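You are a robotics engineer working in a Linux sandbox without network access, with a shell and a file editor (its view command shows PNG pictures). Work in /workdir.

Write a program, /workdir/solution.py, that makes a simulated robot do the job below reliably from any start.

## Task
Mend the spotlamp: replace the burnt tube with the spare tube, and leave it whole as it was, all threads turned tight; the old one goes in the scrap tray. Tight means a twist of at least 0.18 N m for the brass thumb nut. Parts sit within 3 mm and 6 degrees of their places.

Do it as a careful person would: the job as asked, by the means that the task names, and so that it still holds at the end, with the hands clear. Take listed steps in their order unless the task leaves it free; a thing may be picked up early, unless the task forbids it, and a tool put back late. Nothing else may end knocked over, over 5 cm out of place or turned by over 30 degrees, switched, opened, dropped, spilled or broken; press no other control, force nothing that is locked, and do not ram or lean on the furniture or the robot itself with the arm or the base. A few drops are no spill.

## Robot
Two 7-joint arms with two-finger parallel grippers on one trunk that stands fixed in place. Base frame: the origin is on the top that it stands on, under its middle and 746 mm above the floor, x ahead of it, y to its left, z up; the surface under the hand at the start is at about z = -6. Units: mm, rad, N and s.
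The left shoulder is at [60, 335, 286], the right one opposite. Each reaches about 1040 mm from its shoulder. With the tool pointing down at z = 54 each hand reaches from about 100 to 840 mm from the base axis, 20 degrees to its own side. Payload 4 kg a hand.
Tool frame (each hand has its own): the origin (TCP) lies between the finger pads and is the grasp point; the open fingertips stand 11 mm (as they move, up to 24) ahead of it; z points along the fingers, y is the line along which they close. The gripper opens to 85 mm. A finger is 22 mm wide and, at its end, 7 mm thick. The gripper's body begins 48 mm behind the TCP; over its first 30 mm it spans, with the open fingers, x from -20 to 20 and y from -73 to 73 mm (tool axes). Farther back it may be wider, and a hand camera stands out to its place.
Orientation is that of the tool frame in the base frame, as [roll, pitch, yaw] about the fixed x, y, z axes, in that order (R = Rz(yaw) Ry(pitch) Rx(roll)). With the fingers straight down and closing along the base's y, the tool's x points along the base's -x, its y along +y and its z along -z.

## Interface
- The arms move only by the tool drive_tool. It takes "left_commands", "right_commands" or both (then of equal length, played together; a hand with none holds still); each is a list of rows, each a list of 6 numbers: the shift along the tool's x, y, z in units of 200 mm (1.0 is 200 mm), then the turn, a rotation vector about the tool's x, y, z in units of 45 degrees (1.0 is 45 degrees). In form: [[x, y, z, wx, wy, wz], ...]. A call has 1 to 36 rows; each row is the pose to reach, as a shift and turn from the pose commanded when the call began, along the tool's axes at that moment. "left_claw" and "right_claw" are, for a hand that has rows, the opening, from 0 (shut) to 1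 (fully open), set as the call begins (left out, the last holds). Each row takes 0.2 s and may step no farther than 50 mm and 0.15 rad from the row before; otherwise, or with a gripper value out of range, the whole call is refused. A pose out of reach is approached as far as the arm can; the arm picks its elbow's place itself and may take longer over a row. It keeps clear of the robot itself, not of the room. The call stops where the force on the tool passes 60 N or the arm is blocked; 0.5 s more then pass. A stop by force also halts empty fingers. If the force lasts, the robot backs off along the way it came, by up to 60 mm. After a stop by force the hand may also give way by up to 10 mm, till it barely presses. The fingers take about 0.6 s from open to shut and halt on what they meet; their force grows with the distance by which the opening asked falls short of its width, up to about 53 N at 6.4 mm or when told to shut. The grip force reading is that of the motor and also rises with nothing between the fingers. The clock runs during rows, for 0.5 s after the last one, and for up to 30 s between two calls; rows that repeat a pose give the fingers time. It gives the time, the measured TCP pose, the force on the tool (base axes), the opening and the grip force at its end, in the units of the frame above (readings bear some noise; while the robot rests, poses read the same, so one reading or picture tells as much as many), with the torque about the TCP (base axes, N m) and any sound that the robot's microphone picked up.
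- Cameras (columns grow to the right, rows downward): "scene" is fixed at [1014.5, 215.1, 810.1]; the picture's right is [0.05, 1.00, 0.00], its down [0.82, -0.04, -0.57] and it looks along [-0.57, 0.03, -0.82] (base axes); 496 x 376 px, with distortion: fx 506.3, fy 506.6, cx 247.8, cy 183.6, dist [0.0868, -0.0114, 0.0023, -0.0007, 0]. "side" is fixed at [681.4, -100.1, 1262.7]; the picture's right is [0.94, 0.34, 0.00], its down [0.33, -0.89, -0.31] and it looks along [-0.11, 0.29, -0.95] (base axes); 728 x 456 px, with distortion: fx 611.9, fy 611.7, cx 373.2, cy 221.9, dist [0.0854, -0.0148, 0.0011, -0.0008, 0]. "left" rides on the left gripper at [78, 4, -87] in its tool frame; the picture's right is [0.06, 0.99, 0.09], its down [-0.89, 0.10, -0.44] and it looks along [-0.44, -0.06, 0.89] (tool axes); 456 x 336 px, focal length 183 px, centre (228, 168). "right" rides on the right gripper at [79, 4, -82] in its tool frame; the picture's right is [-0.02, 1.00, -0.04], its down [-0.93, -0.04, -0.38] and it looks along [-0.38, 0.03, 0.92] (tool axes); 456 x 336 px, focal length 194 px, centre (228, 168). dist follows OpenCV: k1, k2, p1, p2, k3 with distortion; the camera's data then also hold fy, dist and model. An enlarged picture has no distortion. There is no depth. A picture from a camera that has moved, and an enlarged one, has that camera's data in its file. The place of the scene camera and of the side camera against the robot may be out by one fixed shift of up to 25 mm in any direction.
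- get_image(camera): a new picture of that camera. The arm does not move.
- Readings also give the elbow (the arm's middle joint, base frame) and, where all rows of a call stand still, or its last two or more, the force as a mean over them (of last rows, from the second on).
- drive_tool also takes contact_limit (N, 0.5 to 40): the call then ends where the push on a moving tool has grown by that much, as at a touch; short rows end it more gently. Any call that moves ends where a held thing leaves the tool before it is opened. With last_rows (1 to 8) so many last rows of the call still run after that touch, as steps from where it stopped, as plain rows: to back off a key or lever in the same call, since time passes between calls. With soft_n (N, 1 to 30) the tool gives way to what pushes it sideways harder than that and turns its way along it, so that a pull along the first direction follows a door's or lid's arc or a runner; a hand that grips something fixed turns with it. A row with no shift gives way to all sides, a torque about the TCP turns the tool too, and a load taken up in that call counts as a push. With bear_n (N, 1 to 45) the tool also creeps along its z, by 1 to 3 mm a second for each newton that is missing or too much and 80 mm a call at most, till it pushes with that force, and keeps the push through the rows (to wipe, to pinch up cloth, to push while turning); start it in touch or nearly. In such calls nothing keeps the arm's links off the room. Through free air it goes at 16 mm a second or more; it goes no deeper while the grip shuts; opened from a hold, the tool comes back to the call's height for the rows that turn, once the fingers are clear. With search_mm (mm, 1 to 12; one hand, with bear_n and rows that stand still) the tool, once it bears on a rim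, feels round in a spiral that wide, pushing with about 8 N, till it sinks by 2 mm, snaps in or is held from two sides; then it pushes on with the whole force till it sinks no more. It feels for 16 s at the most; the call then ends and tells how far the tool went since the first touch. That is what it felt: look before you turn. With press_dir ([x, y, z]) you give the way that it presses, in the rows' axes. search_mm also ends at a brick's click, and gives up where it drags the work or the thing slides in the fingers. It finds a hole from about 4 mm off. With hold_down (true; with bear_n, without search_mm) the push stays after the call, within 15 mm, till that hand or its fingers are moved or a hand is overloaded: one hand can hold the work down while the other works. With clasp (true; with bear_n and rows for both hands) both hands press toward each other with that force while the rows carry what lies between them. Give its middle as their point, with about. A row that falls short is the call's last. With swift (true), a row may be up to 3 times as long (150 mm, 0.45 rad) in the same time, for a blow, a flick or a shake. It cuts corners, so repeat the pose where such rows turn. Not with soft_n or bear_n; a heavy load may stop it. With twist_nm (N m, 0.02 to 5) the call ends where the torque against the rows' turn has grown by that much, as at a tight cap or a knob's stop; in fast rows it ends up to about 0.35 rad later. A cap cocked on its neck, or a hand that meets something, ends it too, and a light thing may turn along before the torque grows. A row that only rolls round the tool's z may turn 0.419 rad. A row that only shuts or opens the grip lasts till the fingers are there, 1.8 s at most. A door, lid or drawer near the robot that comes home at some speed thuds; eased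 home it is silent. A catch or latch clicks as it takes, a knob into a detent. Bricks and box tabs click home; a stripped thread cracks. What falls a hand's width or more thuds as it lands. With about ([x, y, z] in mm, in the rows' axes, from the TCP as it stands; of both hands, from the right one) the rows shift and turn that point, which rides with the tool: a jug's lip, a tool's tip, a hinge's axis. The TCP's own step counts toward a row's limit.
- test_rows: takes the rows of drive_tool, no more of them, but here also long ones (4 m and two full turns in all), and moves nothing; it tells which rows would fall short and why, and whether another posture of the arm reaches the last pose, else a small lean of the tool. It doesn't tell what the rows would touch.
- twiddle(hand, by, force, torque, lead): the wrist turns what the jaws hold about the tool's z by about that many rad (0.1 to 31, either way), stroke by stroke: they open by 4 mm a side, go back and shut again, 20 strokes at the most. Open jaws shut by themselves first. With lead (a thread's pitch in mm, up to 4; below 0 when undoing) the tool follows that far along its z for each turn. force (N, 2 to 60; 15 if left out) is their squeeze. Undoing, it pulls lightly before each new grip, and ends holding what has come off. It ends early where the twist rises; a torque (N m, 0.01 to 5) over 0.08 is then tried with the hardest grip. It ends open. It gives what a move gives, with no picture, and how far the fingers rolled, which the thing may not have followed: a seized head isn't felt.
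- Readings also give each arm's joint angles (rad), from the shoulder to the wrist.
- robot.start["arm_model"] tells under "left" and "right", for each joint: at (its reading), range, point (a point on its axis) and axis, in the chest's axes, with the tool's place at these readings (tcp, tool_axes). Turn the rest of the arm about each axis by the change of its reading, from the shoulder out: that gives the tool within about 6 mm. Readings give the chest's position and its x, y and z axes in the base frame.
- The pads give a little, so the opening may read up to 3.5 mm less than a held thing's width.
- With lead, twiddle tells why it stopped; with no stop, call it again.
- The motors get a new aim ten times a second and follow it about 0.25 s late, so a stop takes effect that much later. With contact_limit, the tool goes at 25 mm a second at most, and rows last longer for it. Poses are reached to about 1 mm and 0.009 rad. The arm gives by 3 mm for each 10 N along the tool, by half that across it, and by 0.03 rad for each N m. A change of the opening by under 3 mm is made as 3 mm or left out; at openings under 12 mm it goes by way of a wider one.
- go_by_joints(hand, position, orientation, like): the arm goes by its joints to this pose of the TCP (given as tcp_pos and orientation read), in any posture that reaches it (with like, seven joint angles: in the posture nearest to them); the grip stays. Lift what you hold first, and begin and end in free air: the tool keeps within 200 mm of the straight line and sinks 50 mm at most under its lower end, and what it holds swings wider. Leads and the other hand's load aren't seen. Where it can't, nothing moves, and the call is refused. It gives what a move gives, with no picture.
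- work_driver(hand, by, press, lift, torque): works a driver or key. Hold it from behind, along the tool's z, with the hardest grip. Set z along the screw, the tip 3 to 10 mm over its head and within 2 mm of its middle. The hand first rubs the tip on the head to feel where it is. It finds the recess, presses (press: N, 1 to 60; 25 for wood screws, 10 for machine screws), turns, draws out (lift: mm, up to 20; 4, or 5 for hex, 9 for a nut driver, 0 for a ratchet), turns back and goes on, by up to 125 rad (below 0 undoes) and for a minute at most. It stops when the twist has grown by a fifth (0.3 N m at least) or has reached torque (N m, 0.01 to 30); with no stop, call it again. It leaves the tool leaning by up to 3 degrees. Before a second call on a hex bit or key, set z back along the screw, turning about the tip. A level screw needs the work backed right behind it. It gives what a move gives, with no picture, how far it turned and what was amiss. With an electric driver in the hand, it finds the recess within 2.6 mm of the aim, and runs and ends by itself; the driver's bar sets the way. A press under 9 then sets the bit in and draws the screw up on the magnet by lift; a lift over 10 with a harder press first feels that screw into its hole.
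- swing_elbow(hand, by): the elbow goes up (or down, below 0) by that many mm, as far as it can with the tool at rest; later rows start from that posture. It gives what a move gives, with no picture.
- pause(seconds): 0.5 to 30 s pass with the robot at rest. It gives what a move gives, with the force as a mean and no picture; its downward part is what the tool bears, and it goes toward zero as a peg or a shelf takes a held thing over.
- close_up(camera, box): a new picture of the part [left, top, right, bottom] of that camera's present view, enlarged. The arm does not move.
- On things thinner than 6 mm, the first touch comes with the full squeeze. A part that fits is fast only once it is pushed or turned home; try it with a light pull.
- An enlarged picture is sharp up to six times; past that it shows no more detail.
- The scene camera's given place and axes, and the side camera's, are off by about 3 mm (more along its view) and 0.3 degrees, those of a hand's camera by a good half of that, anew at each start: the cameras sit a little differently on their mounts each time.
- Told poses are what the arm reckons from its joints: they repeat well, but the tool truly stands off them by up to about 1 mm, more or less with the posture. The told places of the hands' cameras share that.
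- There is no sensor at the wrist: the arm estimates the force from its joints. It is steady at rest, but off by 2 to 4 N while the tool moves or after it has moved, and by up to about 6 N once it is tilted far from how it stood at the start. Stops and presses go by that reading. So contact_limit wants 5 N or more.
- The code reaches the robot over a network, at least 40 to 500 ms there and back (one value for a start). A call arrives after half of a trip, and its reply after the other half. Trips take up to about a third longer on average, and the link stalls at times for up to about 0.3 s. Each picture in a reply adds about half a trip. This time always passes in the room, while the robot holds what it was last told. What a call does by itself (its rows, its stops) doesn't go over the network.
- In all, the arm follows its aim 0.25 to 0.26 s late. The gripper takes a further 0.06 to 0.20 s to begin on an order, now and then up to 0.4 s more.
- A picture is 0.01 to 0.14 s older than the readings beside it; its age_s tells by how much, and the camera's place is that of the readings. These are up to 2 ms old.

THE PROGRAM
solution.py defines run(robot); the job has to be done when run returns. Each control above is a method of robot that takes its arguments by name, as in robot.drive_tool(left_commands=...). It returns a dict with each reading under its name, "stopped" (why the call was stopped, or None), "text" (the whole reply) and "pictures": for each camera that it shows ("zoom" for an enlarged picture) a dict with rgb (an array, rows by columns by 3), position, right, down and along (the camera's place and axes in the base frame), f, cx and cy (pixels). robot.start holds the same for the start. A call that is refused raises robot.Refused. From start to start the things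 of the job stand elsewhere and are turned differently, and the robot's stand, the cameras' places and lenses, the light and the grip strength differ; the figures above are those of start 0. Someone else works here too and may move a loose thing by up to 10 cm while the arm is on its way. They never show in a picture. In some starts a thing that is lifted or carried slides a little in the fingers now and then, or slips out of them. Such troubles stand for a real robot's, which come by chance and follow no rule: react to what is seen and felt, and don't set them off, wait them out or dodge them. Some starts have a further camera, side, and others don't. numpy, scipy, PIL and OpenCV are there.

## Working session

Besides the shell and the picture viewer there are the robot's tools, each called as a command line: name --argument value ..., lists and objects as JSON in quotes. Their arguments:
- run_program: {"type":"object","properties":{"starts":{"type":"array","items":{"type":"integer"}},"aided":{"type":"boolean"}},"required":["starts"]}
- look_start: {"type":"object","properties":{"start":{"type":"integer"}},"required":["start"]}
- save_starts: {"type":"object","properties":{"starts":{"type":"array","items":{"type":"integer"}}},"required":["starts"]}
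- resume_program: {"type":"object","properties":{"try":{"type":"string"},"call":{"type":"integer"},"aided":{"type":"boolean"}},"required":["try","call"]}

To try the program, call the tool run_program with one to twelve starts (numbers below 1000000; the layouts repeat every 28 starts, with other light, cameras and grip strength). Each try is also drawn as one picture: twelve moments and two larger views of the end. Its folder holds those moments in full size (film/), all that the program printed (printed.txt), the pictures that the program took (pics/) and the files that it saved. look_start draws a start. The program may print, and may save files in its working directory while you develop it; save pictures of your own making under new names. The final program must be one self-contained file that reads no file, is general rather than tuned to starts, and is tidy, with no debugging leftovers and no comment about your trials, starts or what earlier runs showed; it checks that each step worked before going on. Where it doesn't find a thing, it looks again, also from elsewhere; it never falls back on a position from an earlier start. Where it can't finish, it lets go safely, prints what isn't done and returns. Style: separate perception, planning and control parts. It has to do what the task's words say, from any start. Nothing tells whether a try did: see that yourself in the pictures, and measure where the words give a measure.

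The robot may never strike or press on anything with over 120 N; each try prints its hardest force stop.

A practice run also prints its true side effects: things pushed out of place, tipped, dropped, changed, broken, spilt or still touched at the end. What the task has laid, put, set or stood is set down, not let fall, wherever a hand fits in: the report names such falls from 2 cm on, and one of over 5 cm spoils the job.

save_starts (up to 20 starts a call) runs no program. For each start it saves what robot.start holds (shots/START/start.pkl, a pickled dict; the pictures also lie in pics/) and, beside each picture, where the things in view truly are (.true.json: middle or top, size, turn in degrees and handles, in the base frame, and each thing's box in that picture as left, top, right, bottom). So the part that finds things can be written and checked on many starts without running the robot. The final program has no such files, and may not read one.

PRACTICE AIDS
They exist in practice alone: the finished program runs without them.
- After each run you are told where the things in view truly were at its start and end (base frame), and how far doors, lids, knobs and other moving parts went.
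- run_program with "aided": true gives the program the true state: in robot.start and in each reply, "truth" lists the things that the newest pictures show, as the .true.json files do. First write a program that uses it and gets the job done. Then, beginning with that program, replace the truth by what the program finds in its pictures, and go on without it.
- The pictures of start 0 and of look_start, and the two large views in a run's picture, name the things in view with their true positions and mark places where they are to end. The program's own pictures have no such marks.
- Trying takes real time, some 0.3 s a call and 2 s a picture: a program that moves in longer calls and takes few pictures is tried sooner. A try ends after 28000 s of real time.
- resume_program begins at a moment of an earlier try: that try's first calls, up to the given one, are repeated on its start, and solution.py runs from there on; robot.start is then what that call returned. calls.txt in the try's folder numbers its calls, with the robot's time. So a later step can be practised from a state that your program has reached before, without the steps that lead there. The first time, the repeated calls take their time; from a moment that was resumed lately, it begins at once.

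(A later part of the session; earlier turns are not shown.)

```bash
cd /workdir && ls && ls runs | tail -20 && grep -n "SETBACK" runs/054_start129/log.txt | head; wc -l runs/054_start129/log.txt src/*.py
```

```text
dev
pics
runs
shots
solution.py
src
start0
view
051_start134
051_start135
051_start136
051_start137
052_start0
052_start10
052_start15
052_start19
052_start22
052_start5
053_start1
053_start12
053_start17
053_start23
053_start26
053_start7
054_start105
054_start129
054_start135
054_start136
157:  * SETBACK there is no room on the table to lay the parts aside
162:  * SETBACK there is no room on the table to lay the parts aside
167:  * SETBACK there is no room on the table to lay the parts aside
172:  * SETBACK there is no room on the table to lay the parts aside
177:  * SETBACK there is no room on the table to lay the parts aside
   187 runs/054_start129/log.txt
   135 src/a_geometry.py
   250 src/b_vision.py
   184 src/c_shapes.py
   282 src/d_find.py
   271 src/f_plan.py
   177 src/g_hand.py
   865 src/h_job.py
  2351 total
```

```bash
cd /workdir && cat src/h_job.py
```

```text
# ======================================================================================
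# Control: getting to know the place
# ======================================================================================

HIGH = 370.   # a height of the TCP from which the hand clears all that stands on the table


def rise(hand):
    hand.travel(Pose(at_height(hand.pose.p, max(HIGH, hand.pose.p[2])), hand.pose.R))
    if hand.contorted:
        hand.straighten()


def park(hand):
    """Take an arm out of the other one's way."""
    rest = SHOULDERS[hand.side] * (1, 1.5, 1) + (230, 0, 130)
    rise(hand)
    hand.travel(Pose(rest, tool_axes(azimuth(hand.side, rest) + 2 * np.sign(hand.wrist))))


def lamp_guesses(robot, hands, pictures):
    """Where the lamp may be: by the pictures at hand, then with the arms aside, then from the hands."""
    def guesses(views):
        return [pose for pose in guess_lamps(views) if pose.p[0] > 200 and norm(pose.p) < 900][:2]

    yield from guesses([View(picture) for picture in pictures.values()])
    for hand in hands.values():
        park(hand)
    fixed = [camera for camera in robot.start["pictures"] if camera not in hands]
    yield from guesses([View(robot.get_image(camera=camera)["pictures"][camera]) for camera in fixed])
    for hand, share in product(hands.values(), (1., 0.2)):
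        point = vec(520, share * SHOULDERS[hand.side][1], 0)
        take_over(hands, hand.side).travel(hand.viewpoint(point, 460, azimuth(hand.side, point)))
        yield from guesses([hand.look_wide()])


def take_over(hands, side):
    """Get one hand ready high over the table, with the other one parked."""
    for hand in hands.values():
        if hand.side != side:
            park(hand)
    rise(hands[side])
    return hands[side]


def sight_lamp(robot, hands, pictures):
    """Find the lamp; returns the hand that is to do the job, a first fit and the view that gave it."""
    for guess in lamp_guesses(robot, hands, pictures):
        hand = take_over(hands, choose_side(guess))
        top = guess((0, 0, NUT_SEAT))
        hand.travel(hand.viewpoint(top, 360, azimuth(hand.side, top) + np.copysign(2.2, hand.wrist)), WIDE_OPEN)
        view = hand.look(top, 150)
        fit = fit_shut_lamp(guess, view)
        trace("sight", guess.p, fit.pose.p, fit.scale, fit.support)  # DEV
        if fit.support > 0.55:
            return hand, fit, view
    raise Trouble("the lamp is not to be found")


def look_round(hand, top):
    """Pairs of pictures all round the lamp, and of the table between the lamp and the robot."""
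    way, near, pairs = np.sign(hand.wrist), at_height(0.55 * top, top[2]), [hand.look_in_depth()]
    for point, angle in ((near, 0.8), (top + 110 * towards(azimuth(hand.side, top)), 0.), (near, -0.8), (top, -2.2)):
        hand.travel(hand.viewpoint(point, 370, azimuth(hand.side, point) + way * angle))
        pairs.append(hand.look_in_depth())
    return pairs


def feel_height(hand, point):
    """The height at which the shut fingers touch a top that is expected at this point."""
    tips = tip_ahead(0) * UP
    hand.travel(Pose(point + tips + 15 * UP, tool_axes(hand.heading)), 0, stride=12)
    height = hand.pose(tips)[2]
    while hand.slide(-UP, [(height - point[2] + 12, 2)]):
        before, height = height, hand.pose(tips)[2]
        if before - height < 0.6:
            hand.travel(hand.pose.shifted(30 * UP))
            return height
    raise Trouble("the fingers do not feel the lamp where the pictures show it")


def calibrate(hand, bench, fit, view):
    """Look at the lamp from four sides and touch it; returns its pose and size and the error of the hand's camera."""
    top, way = fit.pose((0, 0, NUT_SEAT * fit.scale)), np.sign(hand.wrist)
    out = azimuth(hand.side, top)
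    sides = [[view], [hand.look(top, 120)]]
    rise(hand)
    for angle, lean in ((2.3, way * towards(out)), (0.78, towards(out - np.pi / 2)),
                        (-0.78, -way * towards(out)), (-2.3, np.zeros(3))):
        poses = [hand.viewpoint(top, 175, out + way * angle, size * lean) for size in (0.3, 0., -0.3)]
        hand.travel(max(poses, key=lambda pose: min(bench.clearance(pose), 30)))
        sides.append([hand.look(fit.pose((GRILLE.corners(*span) + GRILLE.seat * UP) * fit.scale), 8)
                      for span in ((-1, -0.3), (0.3, 1))])
    for reach in (7, 3):
        fit = fit_shape(SHUT_LAMP, fit.pose, fit.scale, sum(sides, []), (15, 15, 15, FIXED, FIXED, 0.2), reach,
                        stretch=0.05)
    grille = fit.pose.shifted(GRILLE.seat * fit.scale * UP)
    poses = [recognise(GRILLE, grille, fit.scale, views, (5, 5, 5, 0.02, 0.02, 0.02)) for views in sides]
    sightings = [(views[0], pose) for views, pose in zip(sides, poses) if pose is not None]
    if len(sightings) < 4:
        raise Trouble("the pictures of the lamp do not agree")
    felt = feel_height(hand, grille((0, 0, HANDLE_TOP * fit.scale)))
    _l, _s, _m = reconcile(sightings, fit.scale, felt); trace("lamp", SHUT_LAMP, fit.pose, Fit(_l, _s, fit.support), 1, sum(sides, [])); trace(_s, _m * (1, 1, 1, 1e3, 1e3, 1e3), "felt", felt, "seen", grille.p[2] + HANDLE_TOP * fit.scale, len(sightings))  # DEV
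    return reconcile(sightings, fit.scale, felt)


# ======================================================================================
# Control: finding, taking and putting parts
# ======================================================================================

@dataclass(eq=False)
class Part:
    name: str
    kind: Kind
    fitted: bool = False      # whether it sits in the lamp
    seat: tuple = (0., 0.)    # where it belongs there
    raised: float = 0.        # how far a nut stands over that on its thread
    pose: Pose = None         # where it was last seen or left
    aside: Pose = None        # its place on the table while the lamp is open


class Fitter:
    """The working hand's skills. Each checks its outcome and raises Trouble where that is amiss."""

    def __init__(self, hand, bench, lamp, parts):
        self.hand, self.bench, self.lamp, self.scale, self.parts = hand, bench, lamp, bench.scale, parts
        self.table = lamp.p[2]
        self.busy = None   # the part that is being handled, till it lies where it should
        self.held = None   # its pose in the tool's frame, while the fingers have it

    def seat_of(self, part, z=None):
        z = part.kind.seat + part.raised if z is None else z
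        return Pose(self.lamp(vec(*part.seat, z) * self.scale), self.lamp.R)

    def set_lamp(self, pose):
        """Take the lamp to stand level on the table under this pose."""
        self.lamp = level(at_height(pose.p, self.table), pose.yaw)

    def may_lie(self, part, point):
        """Whether a part can be at a point: a loose one is neither in the lamp's solid base nor where its twin is."""
        twins = [other.pose for other in self.parts
                 if other is not part and other.kind.round and part.kind.round and other.pose]
        in_base = point[2] < self.table + 20 and self.bench.by_lamp(self.lamp, 5, point)
        return part.fitted or not in_base and all(apart(point, twin.p) > 19 for twin in twins)

    def holds(self, kind):
        return abs(self.hand.opening - kind.width * self.scale) < 2.4 and self.hand.reading("grasp_force") > 5

    def balls(self):
        """Balls in the tool's frame that cover the hand and what it holds."""
        if self.held is None:
            return np.vstack([HAND_BALLS, OPEN_FINGER_BALLS])
        kind = self.busy.kind
        rim = np.vstack([kind.corners(-share, share) for share in (1, 0.33)]) * (1, 1, 0) * self.scale
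        return np.vstack([HAND_BALLS, np.c_[self.held(rim), np.full(len(rim), kind.rest)]])

    def fly(self, target, opening=None):
        """Go to a pose over and round what stands on the table."""
        hand, stride = self.hand, 45 if self.held is None else 30
        if hand.contorted and (self.held is None or abs(hand.shoulder) > 2.9):
            rise(hand)
        path = self.bench.route(hand.wrist, hand.pose, target, self.balls(), self.lamp, stride)
        gap = min(self.bench.clearance(pose, self.balls()) for pose in path); gap < 20 and trace("GAP", gap)  # DEV
        hand.follow(path, opening)

    # ---- looking

    def go_over(self, point, distance, headings=(), slant=0.25):
        """Put the camera over a point, at one of the headings if any are given. False if there is no room."""
        hand, bench, balls = self.hand, self.bench, self.balls()

        def cost(pose):
            too_low = max(bench.safe_height(pose, balls, self.lamp) - 12 - pose.p[2], 0)
            return bench.awkwardness(pose) + norm(pose.p - point) + 300 * norm(pose.R[:2, 2]) + 30 * too_low

        headings = headings or azimuth(hand.side, point) + np.arange(-2, 2.1, 0.5)
        tool = min((hand.viewpoint(point, distance + extra, heading, slant=slant)
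                    for heading, extra in product(headings, (0, 25, 50, 80, 120))), key=cost)
        if bench.clearance(tool) < 0:
            return False
        self.fly(tool, WIDE_OPEN if self.held is None else None)
        return True

    def pictures_of(self, kind, pose):
        spans = [(-1, 1)] if kind.round or kind is TRAY else [(-1, -0.2), (0.2, 1)]
        views = [self.hand.look(pose(kind.corners(*span) * self.scale)) for span in spans]
        if self.held is not None:
            load = self.busy.kind
            size = vec(*load.half, load.rest) * self.scale + 1.5
            for view in views:
                view.covers.append((self.hand.pose * self.held, [(-size, size + load.top * self.scale * UP)]))
        return views

    def guesses(self, part):
        """Where a part may be: where it was, then wherever pictures from farther and farther off show one."""
        kind, hand = part.kind, self.hand
        out = azimuth(hand.side, self.lamp.p)
        feet = [self.table + (kind.seat if part.fitted else kind.rest) * self.scale]
        outlooks = [(self.lamp.p + 210 * towards(out + angle), 430, both_ways(out + angle), 380)
                    for angle in (0, 1, -1)]
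        outlooks.append((0.55 * self.lamp.p, 430, (), 380))
        outlooks += [(self.lamp.p + 230 * towards(out + angle), 310, (), 250) for angle in (-1.5, -0.5, 0.5, 1.5)]
        if part.pose is not None:
            yield part.pose.unrolled()
            outlooks = [(part.pose.p, 270, (), 150), (part.pose.p, 400, both_ways(out + 1.5), 300)] + outlooks
            if part is self.busy and self.bench.by_lamp(self.lamp, 100, part.pose.p):
                feet += [self.table + z * self.scale for z in (kind.seat, kind.seat + 14)]
        for centre, distance, headings, radius in outlooks:
            if self.go_over(centre, distance, headings):
                view = hand.look_wide()
                for foot in feet:
                    places = guess_places(kind, self.scale, view, foot, centre, radius)
                    yield from [pose for pose in places if self.may_lie(part, pose.p)][:2]

    def locate(self, part, headings=()):
        """Measure where and how a part lies now; returns the pictures that show it."""
        kind = part.kind = NUT if part.kind.round else part.kind
        slant = max((kind.half[0] * self.scale + 10) / 175 - self.hand.foresight, 0.25)
        for guess, aside in zip(self.guesses(part), cycle((0., 0.3, 0.15))):   # from changing angles, against glare
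            outlook = (150, headings, aside) if kind.round else (175, headings or both_ways(guess.yaw), slant + aside)
            if self.go_over(guess((0, 0, kind.top * self.scale)), *outlook):
                views = self.pictures_of(kind, guess)
                may_fall = kind.round and not part.fitted
                posture, pose = (recognise_loose_nut(guess, self.scale, views) if may_fall
                                 else (kind, recognise(kind, guess, self.scale, views)))
                if pose is not None and self.may_lie(part, pose.p):
                    part.kind, part.pose = posture, pose if may_fall else pose.facing((part.pose or pose).R[:, 0])
                    return views
        raise Trouble(f"the {part.name} is not to be found")

    def locate_lamp(self, topmost, by_studs, headings):
        """Measure the lamp by its topmost part and, where they are bare, more closely by its studs."""
        topmost.pose = self.seat_of(topmost)
        views = self.locate(topmost, headings)
        self.set_lamp(topmost.pose)
        if by_studs:
            self.lamp = self.measure_studs((-STUD_X, STUD_X)) or self.lamp
        for part in self.parts:
            if part.fitted and part is not topmost:
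                part.pose = self.seat_of(part)
        return views

    def measure_studs(self, ends):
        """The lamp's pose by the tops of one stud or both, if they show where they should."""
        views = [self.hand.look(self.lamp(vec(x, 0, STUD_TOP) * self.scale)) for x in ends]
        play = (3, 3, 0.1, FIXED, FIXED, 0.03 if len(ends) > 1 else FIXED)
        fit = max((fit_shape(STUDS, self.lamp.shifted(offset), self.scale, views, play, 1.)
                   for offset in product((0, -1.2, 1.2), (0, -1.2, 1.2), (0,))), key=lambda f: f.snugness)
        trace("studs", STUDS, self.lamp, fit, fit.snugness, views)  # DEV
        return fit.pose if fit.snugness > 0.35 else None

    def check_hold(self):
        """See how the part lies in the fingers now."""
        hand, kind = self.hand, self.busy.kind
        if not self.holds(kind):
            raise Trouble(f"the {self.busy.name} has left the fingers")
        guess, tips = hand.pose * self.held, hand.pose((0, 0, 18))
        facing, pivot = guess.facing(hand.pose.R[:, 0]), guess.inverse()(tips)
        views = [hand.look(facing(kind.corners(*span) * self.scale), 14)
                 for span in ([(-1, 1)] if kind.round else [(-1, 0.2), (0.5, 1)])]
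        pose = recognise(kind, guess, self.scale, views, kind.slack, pivot, tries=250)
        if pose is None:
            raise Trouble(f"the {self.busy.name} does not show in the fingers as it should")
        trace("held", (hand.pose.inverse() * pose).p - self.held.p, np.degrees(turn_of(hand.pose.R.T @ pose.R @ self.held.R.T)))  # DEV
        self.held = hand.pose.inverse() * pose

    # ---- taking and putting

    def reach_for(self, part, tool):
        """Bring the open fingers round a part, with a last look that it still lies there."""
        hand, kind = self.hand, part.kind
        gap = (3 if part.fitted else TUBE_GAP) if kind.tubular else 7
        way = tool.R[:, 2]
        self.fly(tool.shifted(-32 * way), kind.width * self.scale + 2 * gap)
        hand.trim(tool.shifted(-32 * way), [(0, 0, 20)], 0.7, 4)
        views = self.pictures_of(kind, part.pose)
        seen = recognise(kind, part.pose, self.scale, views, (4, 4, 0.3) + (FIXED,) * 3, least=0.5)
        if seen is None or apart(seen.p, part.pose.p) > 3:
            raise Trouble(f"the {part.name} is no longer where it was")
< truncated lines 280-554 >
...       trace("aside", [(p.aside.p[:2].round(), round(np.degrees(p.aside.yaw))) for p in on_table], "tall", bench.tall.n)  # DEV

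    def grasp_nut(self, nut):
        """Bring the open fingers round a nut on its stud; if the arm barely reaches it, draw the lamp nearer."""
        fitter, hand = self.fitter, self.fitter.hand
        self.place_lamp()
        for _ in range(5):
            fitter.locate(nut)
            if apart(nut.pose.p, fitter.seat_of(nut).p) > 5:
                raise Trouble("the lamp has been moved")
            tool = level(nut.pose.p, hand.heading) * grip_on(NUT, fitter.scale, 0.)
            fitter.reach_for(nut, tool)
            excess = stretch_to(hand.side, tool.shifted(12 * UP)) - EASY_REACH
            if excess < 10:
                return
            fitter.drag(hand.pose.shifted(-min(excess, 30) * towards(azimuth(hand.side, tool.p))))
            self.locate_lamp()
            self.place = fitter.lamp
        raise Trouble(f"the {nut.name} is out of reach")

    def stand_over(self, nut, least_rise=0.):
        """Set the open hand upright round a nut on its stud, with its wrist clear of the stops."""
        fitter, hand = self.fitter, self.fitter.hand
        lowest = (fitter.seat_of(nut, NUT_SEAT) * grip_on(NUT, fitter.scale, 0.)).p[2]
        point = at_height(nut.pose.p, np.clip(hand.pose.p[2], lowest + least_rise, lowest + THREAD + 2))
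        upright = Pose(point, tool_axes(hand.heading + np.clip(hand.wrist, -2.2, 2.2) - hand.wrist))
        hand.travel(upright)
        hand.trim(upright, [(0, 0, 20), (0, 0, -40)], 0.6, 5)

    def spin_nut(self, nut, by, twist):
        """Turn a nut by finger strokes. Returns whether they met that twist, and how far they turned."""
        fitter = self.fitter
        self.stand_over(nut)
        ended, rolled = fitter.hand.twiddle(by, twist)
        nut.raised = np.clip(nut.raised - rolled * PITCH / (2 * np.pi), 0, THREAD + 2)
        if "nothing" in ended or "left the" in ended:
            fitter.busy, nut.fitted = nut, False
            raise Trouble(f"the {nut.name} has left the fingers")
        if apart(fitter.hand.pose.p, nut.pose.p) > 4.5:   # the strokes give way sideways, and a light lamp goes along
            fitter.set_lamp(fitter.lamp.shifted(fitter.hand.pose.p - nut.pose.p))
            nut.pose = fitter.seat_of(nut)
        return "torque asked for" in ended, rolled

    def try_nut(self, nut, way, twist, turns):
        """Try a nut by short turns: does it hold against that twist, drag the lamp along, or give?"""
        self.watch_lamp(nut)
        for _ in range(turns):
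            if self.spin_nut(nut, 0.15 * way, twist)[0]:
                return "holds"
            if self.lamp_follows(nut):
                self.bearing = max(self.bearing, 10)
                return "drags"
        return "gives"

    def lamp_follows(self, nut):
        return abs(self.watch_lamp(nut) or 0.) > 0.045

    def run_nut(self, nut, way):
        """Spin a free nut along its thread. Returns whether it came to where it turns no further."""
        gone = 0.
        for _ in range(24):
            met, rolled = self.spin_nut(nut, 16. * way, self.running_twist)
            gone += abs(rolled)
            if self.fitter.holds(NUT) or gone > 80:
                break
            stuck = met and abs(rolled) < 0.15
            if met and way < 0 and (self.lamp_follows(nut) or stuck and nut.raised > 2.5):
                return True
            if stuck:
                if self.try_nut(nut, way, SEATED_TWIST, 3) != "gives":
                    return True
                self.running_twist = min(self.running_twist + 0.01, 0.08)
        return False

    def watch_lamp(self, nut):
        """From the hand round a nut, see how far the lamp has turned about its stud. None if it does not show."""
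        fitter, hand = self.fitter, self.fitter.hand
        seat, stud, views = fitter.seat_of(self.grille), vec(*nut.seat, 0) * fitter.scale, [hand.look()]

        def best(starts, reach):
            fits = (fit_shape(GRILLE.shape, start, fitter.scale, views, (4, 4, 1, 0.01, 0.01, 0.1), reach, stud)
                    for start in starts)
            return max(fits, key=lambda f: f.support + f.snugness - apart(f.pose(stud), hand.pose.p) / 120)

        fit = best([seat.turned(angle * UP, seat(stud)) for angle in np.linspace(-0.5, 0.5, 21)], 5.)
        fit = best([fit.pose.shifted(offset) for offset in product((0, -5, 5), (0, -5, 5), (0,))], 2.5)
        trace("watch", GRILLE, seat, fit, fit.snugness, views)  # DEV
        if fit.support < 0.56:
            return None
        fitter.set_lamp(fit.pose)
        nut.pose = fitter.seat_of(nut)
        return wrap(fit.pose.yaw - seat.yaw)

    def wrench_nut(self, nut, way):
        """Give a seated nut a hard turn, bearing down as much as the lamp needs to stay put. Returns how far it got."""
        hand, turned, slid, slip = self.fitter.hand, 0., 0., 0.
        self.stand_over(nut, 3.)
        hand.set_fingers(0)
        while turned < HARD_TURN and slid < 0.2:
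            if self.bearing and (slip > 0.04 or not turned):
                hand.drive([STILL] * 6, bear_n=self.bearing)
                self.watch_lamp(nut)
            hand.roll(0.1 * way, 0.03)
            slip = abs(self.watch_lamp(nut) or 0.)
            turned, slid = turned + 0.1 - slip, slid + slip
            if slip > 0.04:
                self.bearing = min(self.bearing + 7, 26)
        hand.ease()
        trace("wrench", turned, slid, self.bearing)  # DEV
        return turned

    def measure_rise(self, nut):
        """Leave a nut on its stud and see, from aslant and from above, how far it stands over the grille."""
        fitter = self.fitter
        fitter.back_off()
        nut.pose = fitter.seat_of(nut)
        views = fitter.pictures_of(NUT, nut.pose) + fitter.locate(nut)
        pose = recognise(NUT, nut.pose, fitter.scale, views, (3, 3, 4) + (FIXED,) * 3, least=0.6) or nut.pose
        nut.raised = np.clip(pose.p[2] - fitter.seat_of(nut, NUT_SEAT).p[2], 0, THREAD + 2)
        trace("raised", nut.raised)  # DEV

    def free_nut(self, nut):
        """A nut that was let go at the very end of its thread binds; a turn in and out in one grip frees it."""
        hand = self.fitter.hand
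        hand.travel(Pose(hand.pose.p, tool_axes(hand.heading - hand.wrist - 1.2)))
        hand.set_fingers(0)
        self.watch_lamp(nut)
        for by in [0.4] * 3 + [-0.4] * 11:
            hand.roll(by)
            slid = self.watch_lamp(nut)
            if slid is None or abs(slid) > 0.12 or abs(hand.twist) > MOST_TWIST:
                return hand.set_fingers(hand.opening + 10)

    def undo_nut(self, nut):
        fitter = self.fitter
        if not nut.fitted:
            return
        self.grasp_nut(nut)
        for _ in range(7):
            if fitter.holds(NUT) or not self.run_nut(nut, -1):
                break
            if nut.raised < 2.5:
                self.wrench_nut(nut, -1)
            else:
                self.free_nut(nut)
        if not fitter.holds(NUT):
            self.measure_rise(nut)
            raise Trouble(f"the {nut.name} did not come off")
        fitter.lift(nut, grip_on(NUT, fitter.scale, 0.).inverse())
        seat = fitter.seat_of(self.grille)
        grille = recognise(GRILLE, seat, fitter.scale, fitter.pictures_of(GRILLE, seat))
        if grille is not None and grille(vec(*nut.seat, 0))[2] > seat.p[2] + 5 and grille.tilt > 0.025:
            fitter.put_down_here()
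            fitter.busy, nut.fitted = None, True
            raise Trouble(f"the lamp comes up with the {nut.name}")
        fitter.lay_aside()

    def lift_off(self, plate):
        fitter = self.fitter
        if plate.fitted:
            if plate is self.retainer:   # it goes on top of the grille, which saves room
                fitter.locate(self.grille)
                under = self.grille.pose
                plate.aside = level(at_height(under.p, fitter.table + GRILLE.top * fitter.scale), under.yaw)
            if plate is self.grille:
                self.place_lamp()
            else:
                self.locate_lamp()
            fitter.take(plate, fitter.grip_for(plate, plate.aside or fitter.seat_of(plate)))
            fitter.lay_aside()

    def scrap_burnt(self):
        fitter, burnt, tray = self.fitter, self.burnt, self.tray

        def bed():
            height = fitter.table + (TRAY_FLOOR + TUBE_RADIUS) * fitter.scale
            return level(at_height(tray.pose.p, height), tray.pose.yaw)

        if burnt.fitted:
            views = self.locate_lamp()
            seat = burnt_seat(fitter.lamp, fitter.scale, views)
            if seat is None:
                raise Trouble("none of the tubes looks burnt")
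            burnt.seat = self.spare.seat = (0., seat)
            burnt.pose = fitter.seat_of(burnt)
        else:
            fitter.locate(burnt)
        fitter.take(burnt, fitter.grip_for(burnt, bed()))
        fitter.locate(tray)
        if not fitter.set_down(bed()):
            raise Trouble("something is in the way in the scrap tray")
        burnt.pose = bed()
        fitter.locate(burnt)
        fitter.locate(tray)
        ends = bed().inverse()(burnt.pose(BURNT.corners() * fitter.scale)) / fitter.scale
        if (np.abs(ends) > (TRAY_X + 3, TRAY_Y + 3, 11)).any():
            raise Trouble("the burnt tube does not lie in the scrap tray")
        fitter.busy = None

    def lower_into(self, tool, above, span):
        """From just over what it must pass, lower the held part till it bears. Returns how far short that is."""
        fitter, hand = self.fitter, self.fitter.hand
        hand.travel(tool.shifted(above * UP), stride=5)
        hand.trim(tool.shifted(above * UP), fitter.held([(span, 0, 0), (-span, 0, 0)]), 0.4)
        return fitter.press_on(tool, -UP, 5., 2.)

    def check_seated(self, part):
        """Let go of a part that feels home, and see that it is."""
        fitter = self.fitter
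        fitter.let_go(2.5 if part.kind.tubular else 6.)
        fitter.locate(part)
        ends = vec(part.kind.half[0], 0, 0) * [[1], [-1]] if part.kind.tubular else part.kind.corners()
        off = norm(part.pose.facing(fitter.lamp.R[:, 0])(ends) - fitter.seat_of(part)(ends), axis=1).max()
        trace("off", off)  # DEV
        if off > 2.8:
            raise Trouble(f"the {part.name} lies {off:.0f} mm off its seat")
        fitter.busy, part.fitted = None, True

    def fit_spare(self):
        fitter, spare = self.fitter, self.spare
        fitter.locate(spare)
        fitter.take(spare, fitter.grip_for(spare, fitter.seat_of(spare)))
        self.locate_lamp()
        above = (BLOCK_TOP - SEAT_Z + TUBE_RADIUS) * fitter.scale + 2
        for nudge in (0., -0.7, 0.7):
            fitter.bring_over(fitter.seat_of(spare), above + 40)
            views = fitter.pictures_of(HOUSING, fitter.lamp)
            lamp = recognise(HOUSING, fitter.lamp, fitter.scale, views, least=0.55)
            if lamp is None:
                raise Trouble("the lamp has been moved")
            fitter.lamp = lamp
            goal = fitter.seat_of(spare).shifted(nudge * lamp.R[:, 0])
            if self.lower_into(fitter.bench.choose_put(SPARE, fitter.held, goal, lamp)[0], above, TUBE_HALF) < 2.5:
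                return self.check_seated(spare)
            fitter.lift(spare, fitter.held)
        raise Trouble("the spare tube does not go into its seat")

    def put_back(self, plate):
        """Lower a plate over the studs. They are measured with the hand turned as it will be, so its errors cancel."""
        fitter = self.fitter
        fitter.locate(plate)
        grip = fitter.grip_for(plate, fitter.seat_of(plate))
        self.locate_lamp([(fitter.seat_of(plate) * grip).yaw])
        goal, above = fitter.seat_of(plate), (STUD_TOP - plate.kind.seat) * fitter.scale + 2.5
        fitter.take(plate, grip)
        for nudge in (0 * EY, EY, -EY, EX, -EX):
            tool = fitter.bring_over(goal.shifted(1.3 * goal.R @ nudge), above + 24)
            if abs(self.lower_into(tool, above, STUD_X)) < 2.5:
                if plate is self.grille:
                    fitter.rub_down()
                return self.check_seated(plate)
            fitter.lift(plate, fitter.held)
        raise Trouble(f"the {plate.name} does not go onto the studs")

    def start_nut(self, nut):
        """Set a nut on its stud, so far that the threads meet."""
        fitter, hand = self.fitter, self.fitter.hand
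        self.place_lamp()
        nut.pose = level(at_height(nut.pose.p, fitter.table), 0.)
        fitter.stand_up(nut)
        fitter.take(nut, fitter.grip_for(nut, fitter.seat_of(nut)))
        for slant in (0., 0.2, 0., 0.35):
            fitter.go_over(fitter.seat_of(nut, STUD_TOP).p, 150, slant=slant)
            lamp = fitter.measure_studs(nut.seat[:1])
            if lamp is None:
                self.locate_lamp()
                continue
            fitter.lamp = lamp
            tool = fitter.bring_over(fitter.seat_of(nut, STUD_TOP - NUT_PILOT), NUT_PILOT + 26)
            if NUT_PILOT - 2 < self.lower_into(tool, NUT_PILOT + 2.5, 0.) < NUT_PILOT + 4:
                hand.drive([STILL] * 2, bear_n=8, search_mm=3)
            short = hand.pose.p[2] - tool.p[2]
            if fitter.holds(NUT) and -2.5 < short <= NUT_PILOT - 2:
                nut.fitted, nut.raised, nut.pose = True, THREAD + min(short, 1), hand.pose * fitter.held
                fitter.busy = fitter.held = None
                return hand.ease()
            fitter.lift(nut, fitter.held)
        raise Trouble(f"the {nut.name} does not go onto its stud")

    def tighten_nut(self, nut):
        """Tighten a seated nut to the most that the pads will pass on, or by a hard turn if the lamp would follow."""
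        for twist, turns in zip(TIGHT_TWISTS, (4, 2, 3)):
            outcome = "drags" if self.bearing else self.try_nut(nut, 1, twist, turns)
            if outcome != "gives":
                return outcome == "holds" or self.wrench_nut(nut, 1) > HARD_TURN / 2 or self.bearing > 20
        return False

    def do_up_nut(self, nut):
        """Screw a nut down from the start of its thread, tighten it and see that it lies on the grille."""
        if nut.raised > 2.5:
            self.undo_nut(nut)
        if nut.fitted:
            self.grasp_nut(nut)
        else:
            self.start_nut(nut)
        tight = self.run_nut(nut, 1) and nut.raised < 2.5 and self.tighten_nut(nut)
        self.measure_rise(nut)
        if not tight or nut.raised > 3.5:
            raise Trouble(f"the {nut.name} did not come tight on the grille")

    def leave_lamp(self):
        self.place = self.home
        self.place_lamp(5.)


def run(robot):
    job = Job(robot)
    steps = job.steps()
    while steps and job.persist(*steps[0][1:]):
        steps.pop(0)
    job.withdraw()
    print("Not done: " + "; ".join(step[0] for step in steps) + "." if steps else "The spotlamp is mended.")
```

```bash
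cd /workdir && sed -n 278,556p src/h_job.py
```

```text
        if seen is None or apart(seen.p, part.pose.p) > 3:
            raise Trouble(f"the {part.name} is no longer where it was")
        if self.press_on(tool, way, 0.) > 3.5:
            self.bench.snags.append(tool)
            raise Trouble(f"the fingers met something on their way to the {part.name}")
        hand.trim(tool.shifted(way * min((hand.pose.p - tool.p) @ way, 0)), [(0, 0, 20)], 0.5, 6)

    def press_on(self, tool, way, beyond, stride=4.):
        """Go toward a pose, and a little beyond it, till the tool bears. Returns how far short it ends."""
        hand, short = self.hand, (tool.p - self.hand.pose.p) @ way
        for _ in range(4):
            slow = min(short + beyond, 2 * beyond)
            hand.slide(way, [(short + beyond - slow, stride), (slow, 1.)])
            before, short = short, (tool.p - hand.pose.p) @ way
            if self.held is not None and not self.holds(self.busy.kind):
                raise Trouble(f"the {self.busy.name} has left the fingers")
            if short < 2 or before - short < 1.5:
                break
            stride = 1.5
        trace("short", short, (hand.pose.p - tool.p)[:2])  # DEV
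        return short

    def drag(self, target):
        """Slide the lamp over the table by the part that lies between the open fingers."""
        hand, opening = self.hand, self.hand.opening
        step, in_hand = hand.pose.inverse() * target, hand.pose.inverse() * self.lamp
        hand.set_fingers(0)
        hand.drive([step.part_way(share) for share in np.linspace(0, 1, 24)], contact_limit=25)
        self.set_lamp(hand.pose * in_hand)
        hand.set_fingers(opening)
        self.back_off()

    def rub_down(self):
        """Rub the held plate round under a light push, since a hole that is off centre catches on its stud."""
        hand, in_hand = self.hand, self.hand.pose.inverse() * self.lamp
        hand.drive([level(1.5 * towards(angle), 0.) for angle in np.arange(0, 4 * np.pi, 0.6)] + [STILL] * 2, bear_n=6)
        self.set_lamp(hand.pose * in_hand)

    def grip_for(self, part, goal):
        return self.bench.choose_grip(part.kind, part.pose, goal, self.lamp)

    def take(self, part, grip):
        """Pick a part up and lift it clear of the studs."""
        hand, kind = self.hand, part.kind
        self.reach_for(part, part.pose * grip)
        hand.set_fingers(kind.width * self.scale - 4 if kind.tubular else 0)
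        if not self.holds(kind):
            raise Trouble(f"the fingers missed the {part.name}")
        self.lift(part, hand.pose.inverse() * part.pose)

    def lift(self, part, held):
        """Raise a part till it is free; if it hangs askew and binds, set it level again."""
        self.busy, self.held, part.fitted = part, held, False
        hand, start = self.hand, self.hand.pose * held
        on_studs = self.bench.by_lamp(self.lamp, 0, start.p) and not part.kind.tubular
        free = max(self.table + STUD_TOP * self.scale + 6, start.p[2] + 8) if on_studs else start.p[2] + 22
        for _ in range(4):
            stopped = hand.slide(UP, [(free - (hand.pose * self.held).p[2], 5)], 10)
            if self.holds(part.kind) and not stopped:
                return
            self.check_hold()
            hanging = hand.pose * self.held
            if on_studs and hanging.tilt > 0.05:
                hand.travel(level(at_height(start.p, hanging.p[2]), start.yaw) * self.held.inverse(), stride=2)
        self.put_down_here()
        raise Trouble(f"the {part.name} sticks")

    def put_down_here(self):
        if not self.hand.slide(-UP, [(self.hand.pose.p[2] - self.table, 3)], 10):
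            raise Trouble(f"the {self.busy.name} cannot be set down here")
        self.let_go()

    def bring_over(self, goal, height):
        """Carry the held part over its goal and see how it is held; returns the tool's pose at the goal."""
        kind = self.busy.kind
        self.fly(self.bench.choose_put(kind, self.held, goal, self.lamp)[0].shifted(height * UP))
        if not kind.round or self.bench.by_lamp(self.lamp, 0, goal.p):   # a nut may be laid aside however it is held
            self.check_hold()
        return self.bench.choose_put(kind, self.held, goal, self.lamp)[0]

    def set_down(self, place):
        """Lower the held part onto a place and let go of it, unless something is in the way there."""
        tool = self.bring_over(place, 46)
        self.hand.travel(tool.shifted(36 * UP), stride=8)
        sag = 12 * abs(tool.R[2, 1])   # a tool that leans sideways lands on its lower finger, which sinks as it opens
        if self.press_on(tool, -UP, 7., 5.) > 7 + sag:
            self.hand.travel(tool.shifted(46 * UP), stride=8)
            return False
        if sag > 1.5:
            self.hand.travel(self.hand.pose.shifted(sag * UP))
        self.let_go()
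        return True

    def let_go(self, gap=6.):
        hand, part = self.hand, self.busy
        part.pose, self.held = hand.pose * self.held, None
        hand.set_fingers(part.kind.width * self.scale + 2 * gap)
        self.back_off()

    def back_off(self):
        self.hand.travel(self.hand.pose * Pose(-30 * UP, np.eye(3)), stride=10)

    def places_taken(self, part):
        """Where the other parts lie on the table, or are going to, as (kind, pose)."""
        return [(other.kind, pose) for other in self.parts if other is not part
                for pose in [other.aside if other.fitted else other.pose] if pose is not None]

    def lay_aside(self):
        """Lay the held part at its place on the table, or at another if that one is taken."""
        part = self.busy
        others = self.places_taken(part)
        if part.aside is not None and self.bench.by_lamp(self.lamp, 20, part.aside(part.kind.corners())).any():
            part.aside = None
        for _ in range(3):
            part.aside = part.aside or self.bench.lay_out([part.kind], self.lamp, others)[0]
            if self.set_down(part.aside):
                self.busy = None
                return
            others.append((NUT, part.aside))
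            part.aside = None
        raise Trouble(f"there is no free place for the {part.name}")

    def tip_up(self, nut):
        """Take a fallen nut with the tool leaning one way and set it down with the tool leaning the other."""
        hand, lying = self.hand, nut.pose
        self.take(nut, grip_on(nut.kind, self.scale, 0., along=-4., pitch=TIPPING[0]))
        wheel = (hand.pose * self.held)(nut.kind.top * self.scale * UP)
        tool = hand.pose.turned(hand.pose.R[:, 1] * min(nut.kind.tipped, np.ptp(TIPPING)), wheel)
        hand.travel(tool)
        self.press_on(tool.shifted((self.table + NUT_RADIUS * self.scale - wheel[2]) * UP), -UP, 6.)
        self.let_go()
        self.busy, nut.pose = None, lying
        hand.travel(Pose(hand.pose.p + 60 * UP, tool_axes(lying.yaw)))

    def stand_up(self, nut):
        """Find a loose nut. If it has fallen over or lies hard by the lamp, stand it up at an open place."""
        place = None
        for _ in range(7):
            self.locate(nut)
            if nut.kind is NUT and not self.bench.by_lamp(self.lamp, 25, nut.pose.p):
                return
            place = nut.aside = place or self.bench.tipping_place(self.lamp, self.places_taken(nut))
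            if not nut.kind.on_side:
                nut.pose = level(nut.pose.p, place.yaw)
            if nut.kind.tipped and apart(nut.pose.p, place.p) < 30 and abs(wrap(nut.pose.yaw - place.yaw)) < 0.3:
                self.tip_up(nut)
            else:
                self.take(nut, self.grip_for(nut, place))
                self.lay_aside()
        raise Trouble(f"the {nut.name} does not come to stand upright")

    def recover(self):
        """After a mishap, get the hand empty and the part in hand, or astray on the lamp, onto the table."""
        hand, part = self.hand, self.busy
        if self.held is not None and self.holds(part.kind):
            self.lift(part, self.held)
            return self.lay_aside()
        if self.held is not None:
            lost, self.held = hand.pose * self.held, None
            ground = part.kind.seat if self.bench.by_lamp(self.lamp, 0, lost.p) else part.kind.rest
            part.pose = level(at_height(lost.p, self.table + ground * self.scale), lost.yaw)
        hand.set_fingers(hand.opening + 8)
        self.back_off()
        if part is not None:
            self.locate(part)
            if part.kind is NUT and norm(part.pose.p - self.seat_of(part).p) < 12:
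                part.fitted, part.raised = True, THREAD
            elif part.pose.p[2] > self.table + 25:
                self.take(part, self.grip_for(part, part.aside or self.seat_of(part)))
                self.lay_aside()
        self.busy = None


# ======================================================================================
# Control: the job
# ======================================================================================

TRIES = 5
SEATED_TWIST = 0.13      # N m: far more than a free nut takes
TIGHT_TWISTS = (0.32, 0.26, 0.21)
MOST_TWIST = 0.7
HARD_TURN = 0.36         # rad: from seated to well beyond tight
NUT_PILOT = 6.           # how far a nut drops onto its stud before the threads meet
THREAD = STUD_TOP - NUT_PILOT - NUT_SEAT


class Job:
    def __init__(self, robot):
        self.robot, self.fitter = robot, None
        self.mishaps = Trouble, robot.Refused, ValueError, IndexError   # the last two: nothing to fit in a picture
        self.home = self.place = None   # where the lamp stood at first, and where it is kept during the work
        self.hands = {side: Hand(robot, side) for side in SHOULDERS}
        self.pictures = robot.start["pictures"]
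        self.running_twist = 0.045   # N m: where a spinning nut is stopped; too little to turn the lamp along
        self.bearing = 0             # N: the push on a nut that the lamp has needed to stay put in a hard turn
        self.nuts = [Part("far thumb nut", NUT, True, (STUD_X, 0)), Part("near thumb nut", NUT, True, (-STUD_X, 0))]
        self.grille, self.screen = Part("safety grille", GRILLE, True), Part("filter screen", SCREEN, True)
        self.retainer = Part("tube retainer", RETAINER, True)
        self.plates = [self.grille, self.screen, self.retainer]
        self.housing, self.tray = Part("lamp housing", HOUSING, True), Part("scrap tray", TRAY)
        self.burnt, self.spare = Part("burnt tube", BURNT, True), Part("spare tube", SPARE)

    def steps(self):
        """What is to be done, in order, as (words, method, arguments)."""
        return [("find the lamp, the spare tube and the scrap tray", self.survey),
                *((f"take off the {nut.name}", self.undo_nut, nut) for nut in self.nuts),
                *((f"take off the {plate.name}", self.lift_off, plate) for plate in self.plates),
                ("put the burnt tube in the scrap tray", self.scrap_burnt),
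                ("fit the spare tube", self.fit_spare),
                *((f"put back the {plate.name}", self.put_back, plate) for plate in self.plates[::-1]),
                *((f"screw the {nut.name} tight", self.do_up_nut, nut) for nut in self.nuts),
                ("leave the lamp where it stood", self.leave_lamp)]

    def persist(self, step, *arguments):
        """Do a step, with new tries after mishaps. Returns whether it got done."""
        for attempt in range(TRIES):
            try:
                if attempt and self.fitter:
                    self.fitter.recover()
                step(*arguments)
                return True
            except self.mishaps as trouble:
                print(f"Setback: {trouble}.")
                trace("SETBACK", trouble)  # DEV
        return False

    def withdraw(self):
        """Set down what the hand still holds, open it and take it clear of the work."""
        fitter = self.fitter
        if fitter is None:
            return
        hand = fitter.hand
        with suppress(*self.mishaps):
            if fitter.held is not None:
                fitter.lay_aside()
        with suppress(*self.mishaps):
            if fitter.held is not None:
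                fitter.put_down_here()
            hand.set_fingers(hand.opening + 6)
            rise(hand)

    def locate_lamp(self, headings=()):
        topmost = next(part for part in self.plates + [self.housing] if part.fitted)
        by_studs = self.spare.fitted and not any(nut.fitted for nut in self.nuts)
        return self.fitter.locate_lamp(topmost, by_studs, headings)

    def place_lamp(self, tolerance=15.):
        """Measure the shut lamp; where the work has shifted it, slide it back by the grille's handle."""
        fitter, grille, corners = self.fitter, self.grille, HOUSING.corners()
        for leeway in (0, 9, 25):
            self.locate_lamp()
            if norm(fitter.lamp(corners) - self.place(corners), axis=1).max() < tolerance + leeway:
                return
            way_back = self.place * fitter.lamp.inverse()
            trace("slide back", fitter.lamp.p - self.place.p, np.degrees(way_back.yaw))  # DEV
            fitter.reach_for(grille, grille.pose * fitter.grip_for(grille, way_back * grille.pose))
            fitter.drag(way_back * fitter.hand.pose)
        raise Trouble("the lamp does not slide back to its place")

    def survey(self):
        pictures, self.pictures, self.fitter = self.pictures, {}, None
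        hand, fit, view = sight_lamp(self.robot, self.hands, pictures)
        pairs = look_round(hand, fit.pose((0, 0, NUT_SEAT)))
        hand.light = np.median([pair[0].light for pair in pairs])
        lamp, scale, hand.mount = calibrate(hand, Bench(hand.side, pairs, fit.pose, fit.scale), fit, view)
        for view in sum(pairs, ()):
            view.remount(hand.mount)
        lamp = self.home = self.place = lamp.facing(lamp.p - SHOULDERS[hand.side])
        bench = Bench(hand.side, pairs, lamp, scale)
        self.fitter = Fitter(hand, bench, lamp, [*self.plates, *self.nuts, self.burnt, self.spare, self.tray])
        for part in (self.spare, self.tray):
            self.fitter.locate(part)
        obstacles = [(part.kind, part.pose) for part in (self.spare, self.tray)]
        on_table = [self.grille, self.screen, *self.nuts]
        for part, place in zip(on_table, bench.lay_out([part.kind for part in on_table], lamp, obstacles)):
            part.aside = place
        trace("aside", [(p.aside.p[:2].round(), round(np.degrees(p.aside.yaw))) for p in on_table], "tall", bench.tall.n)  # DEV

    def grasp_nut(self, nut):
```

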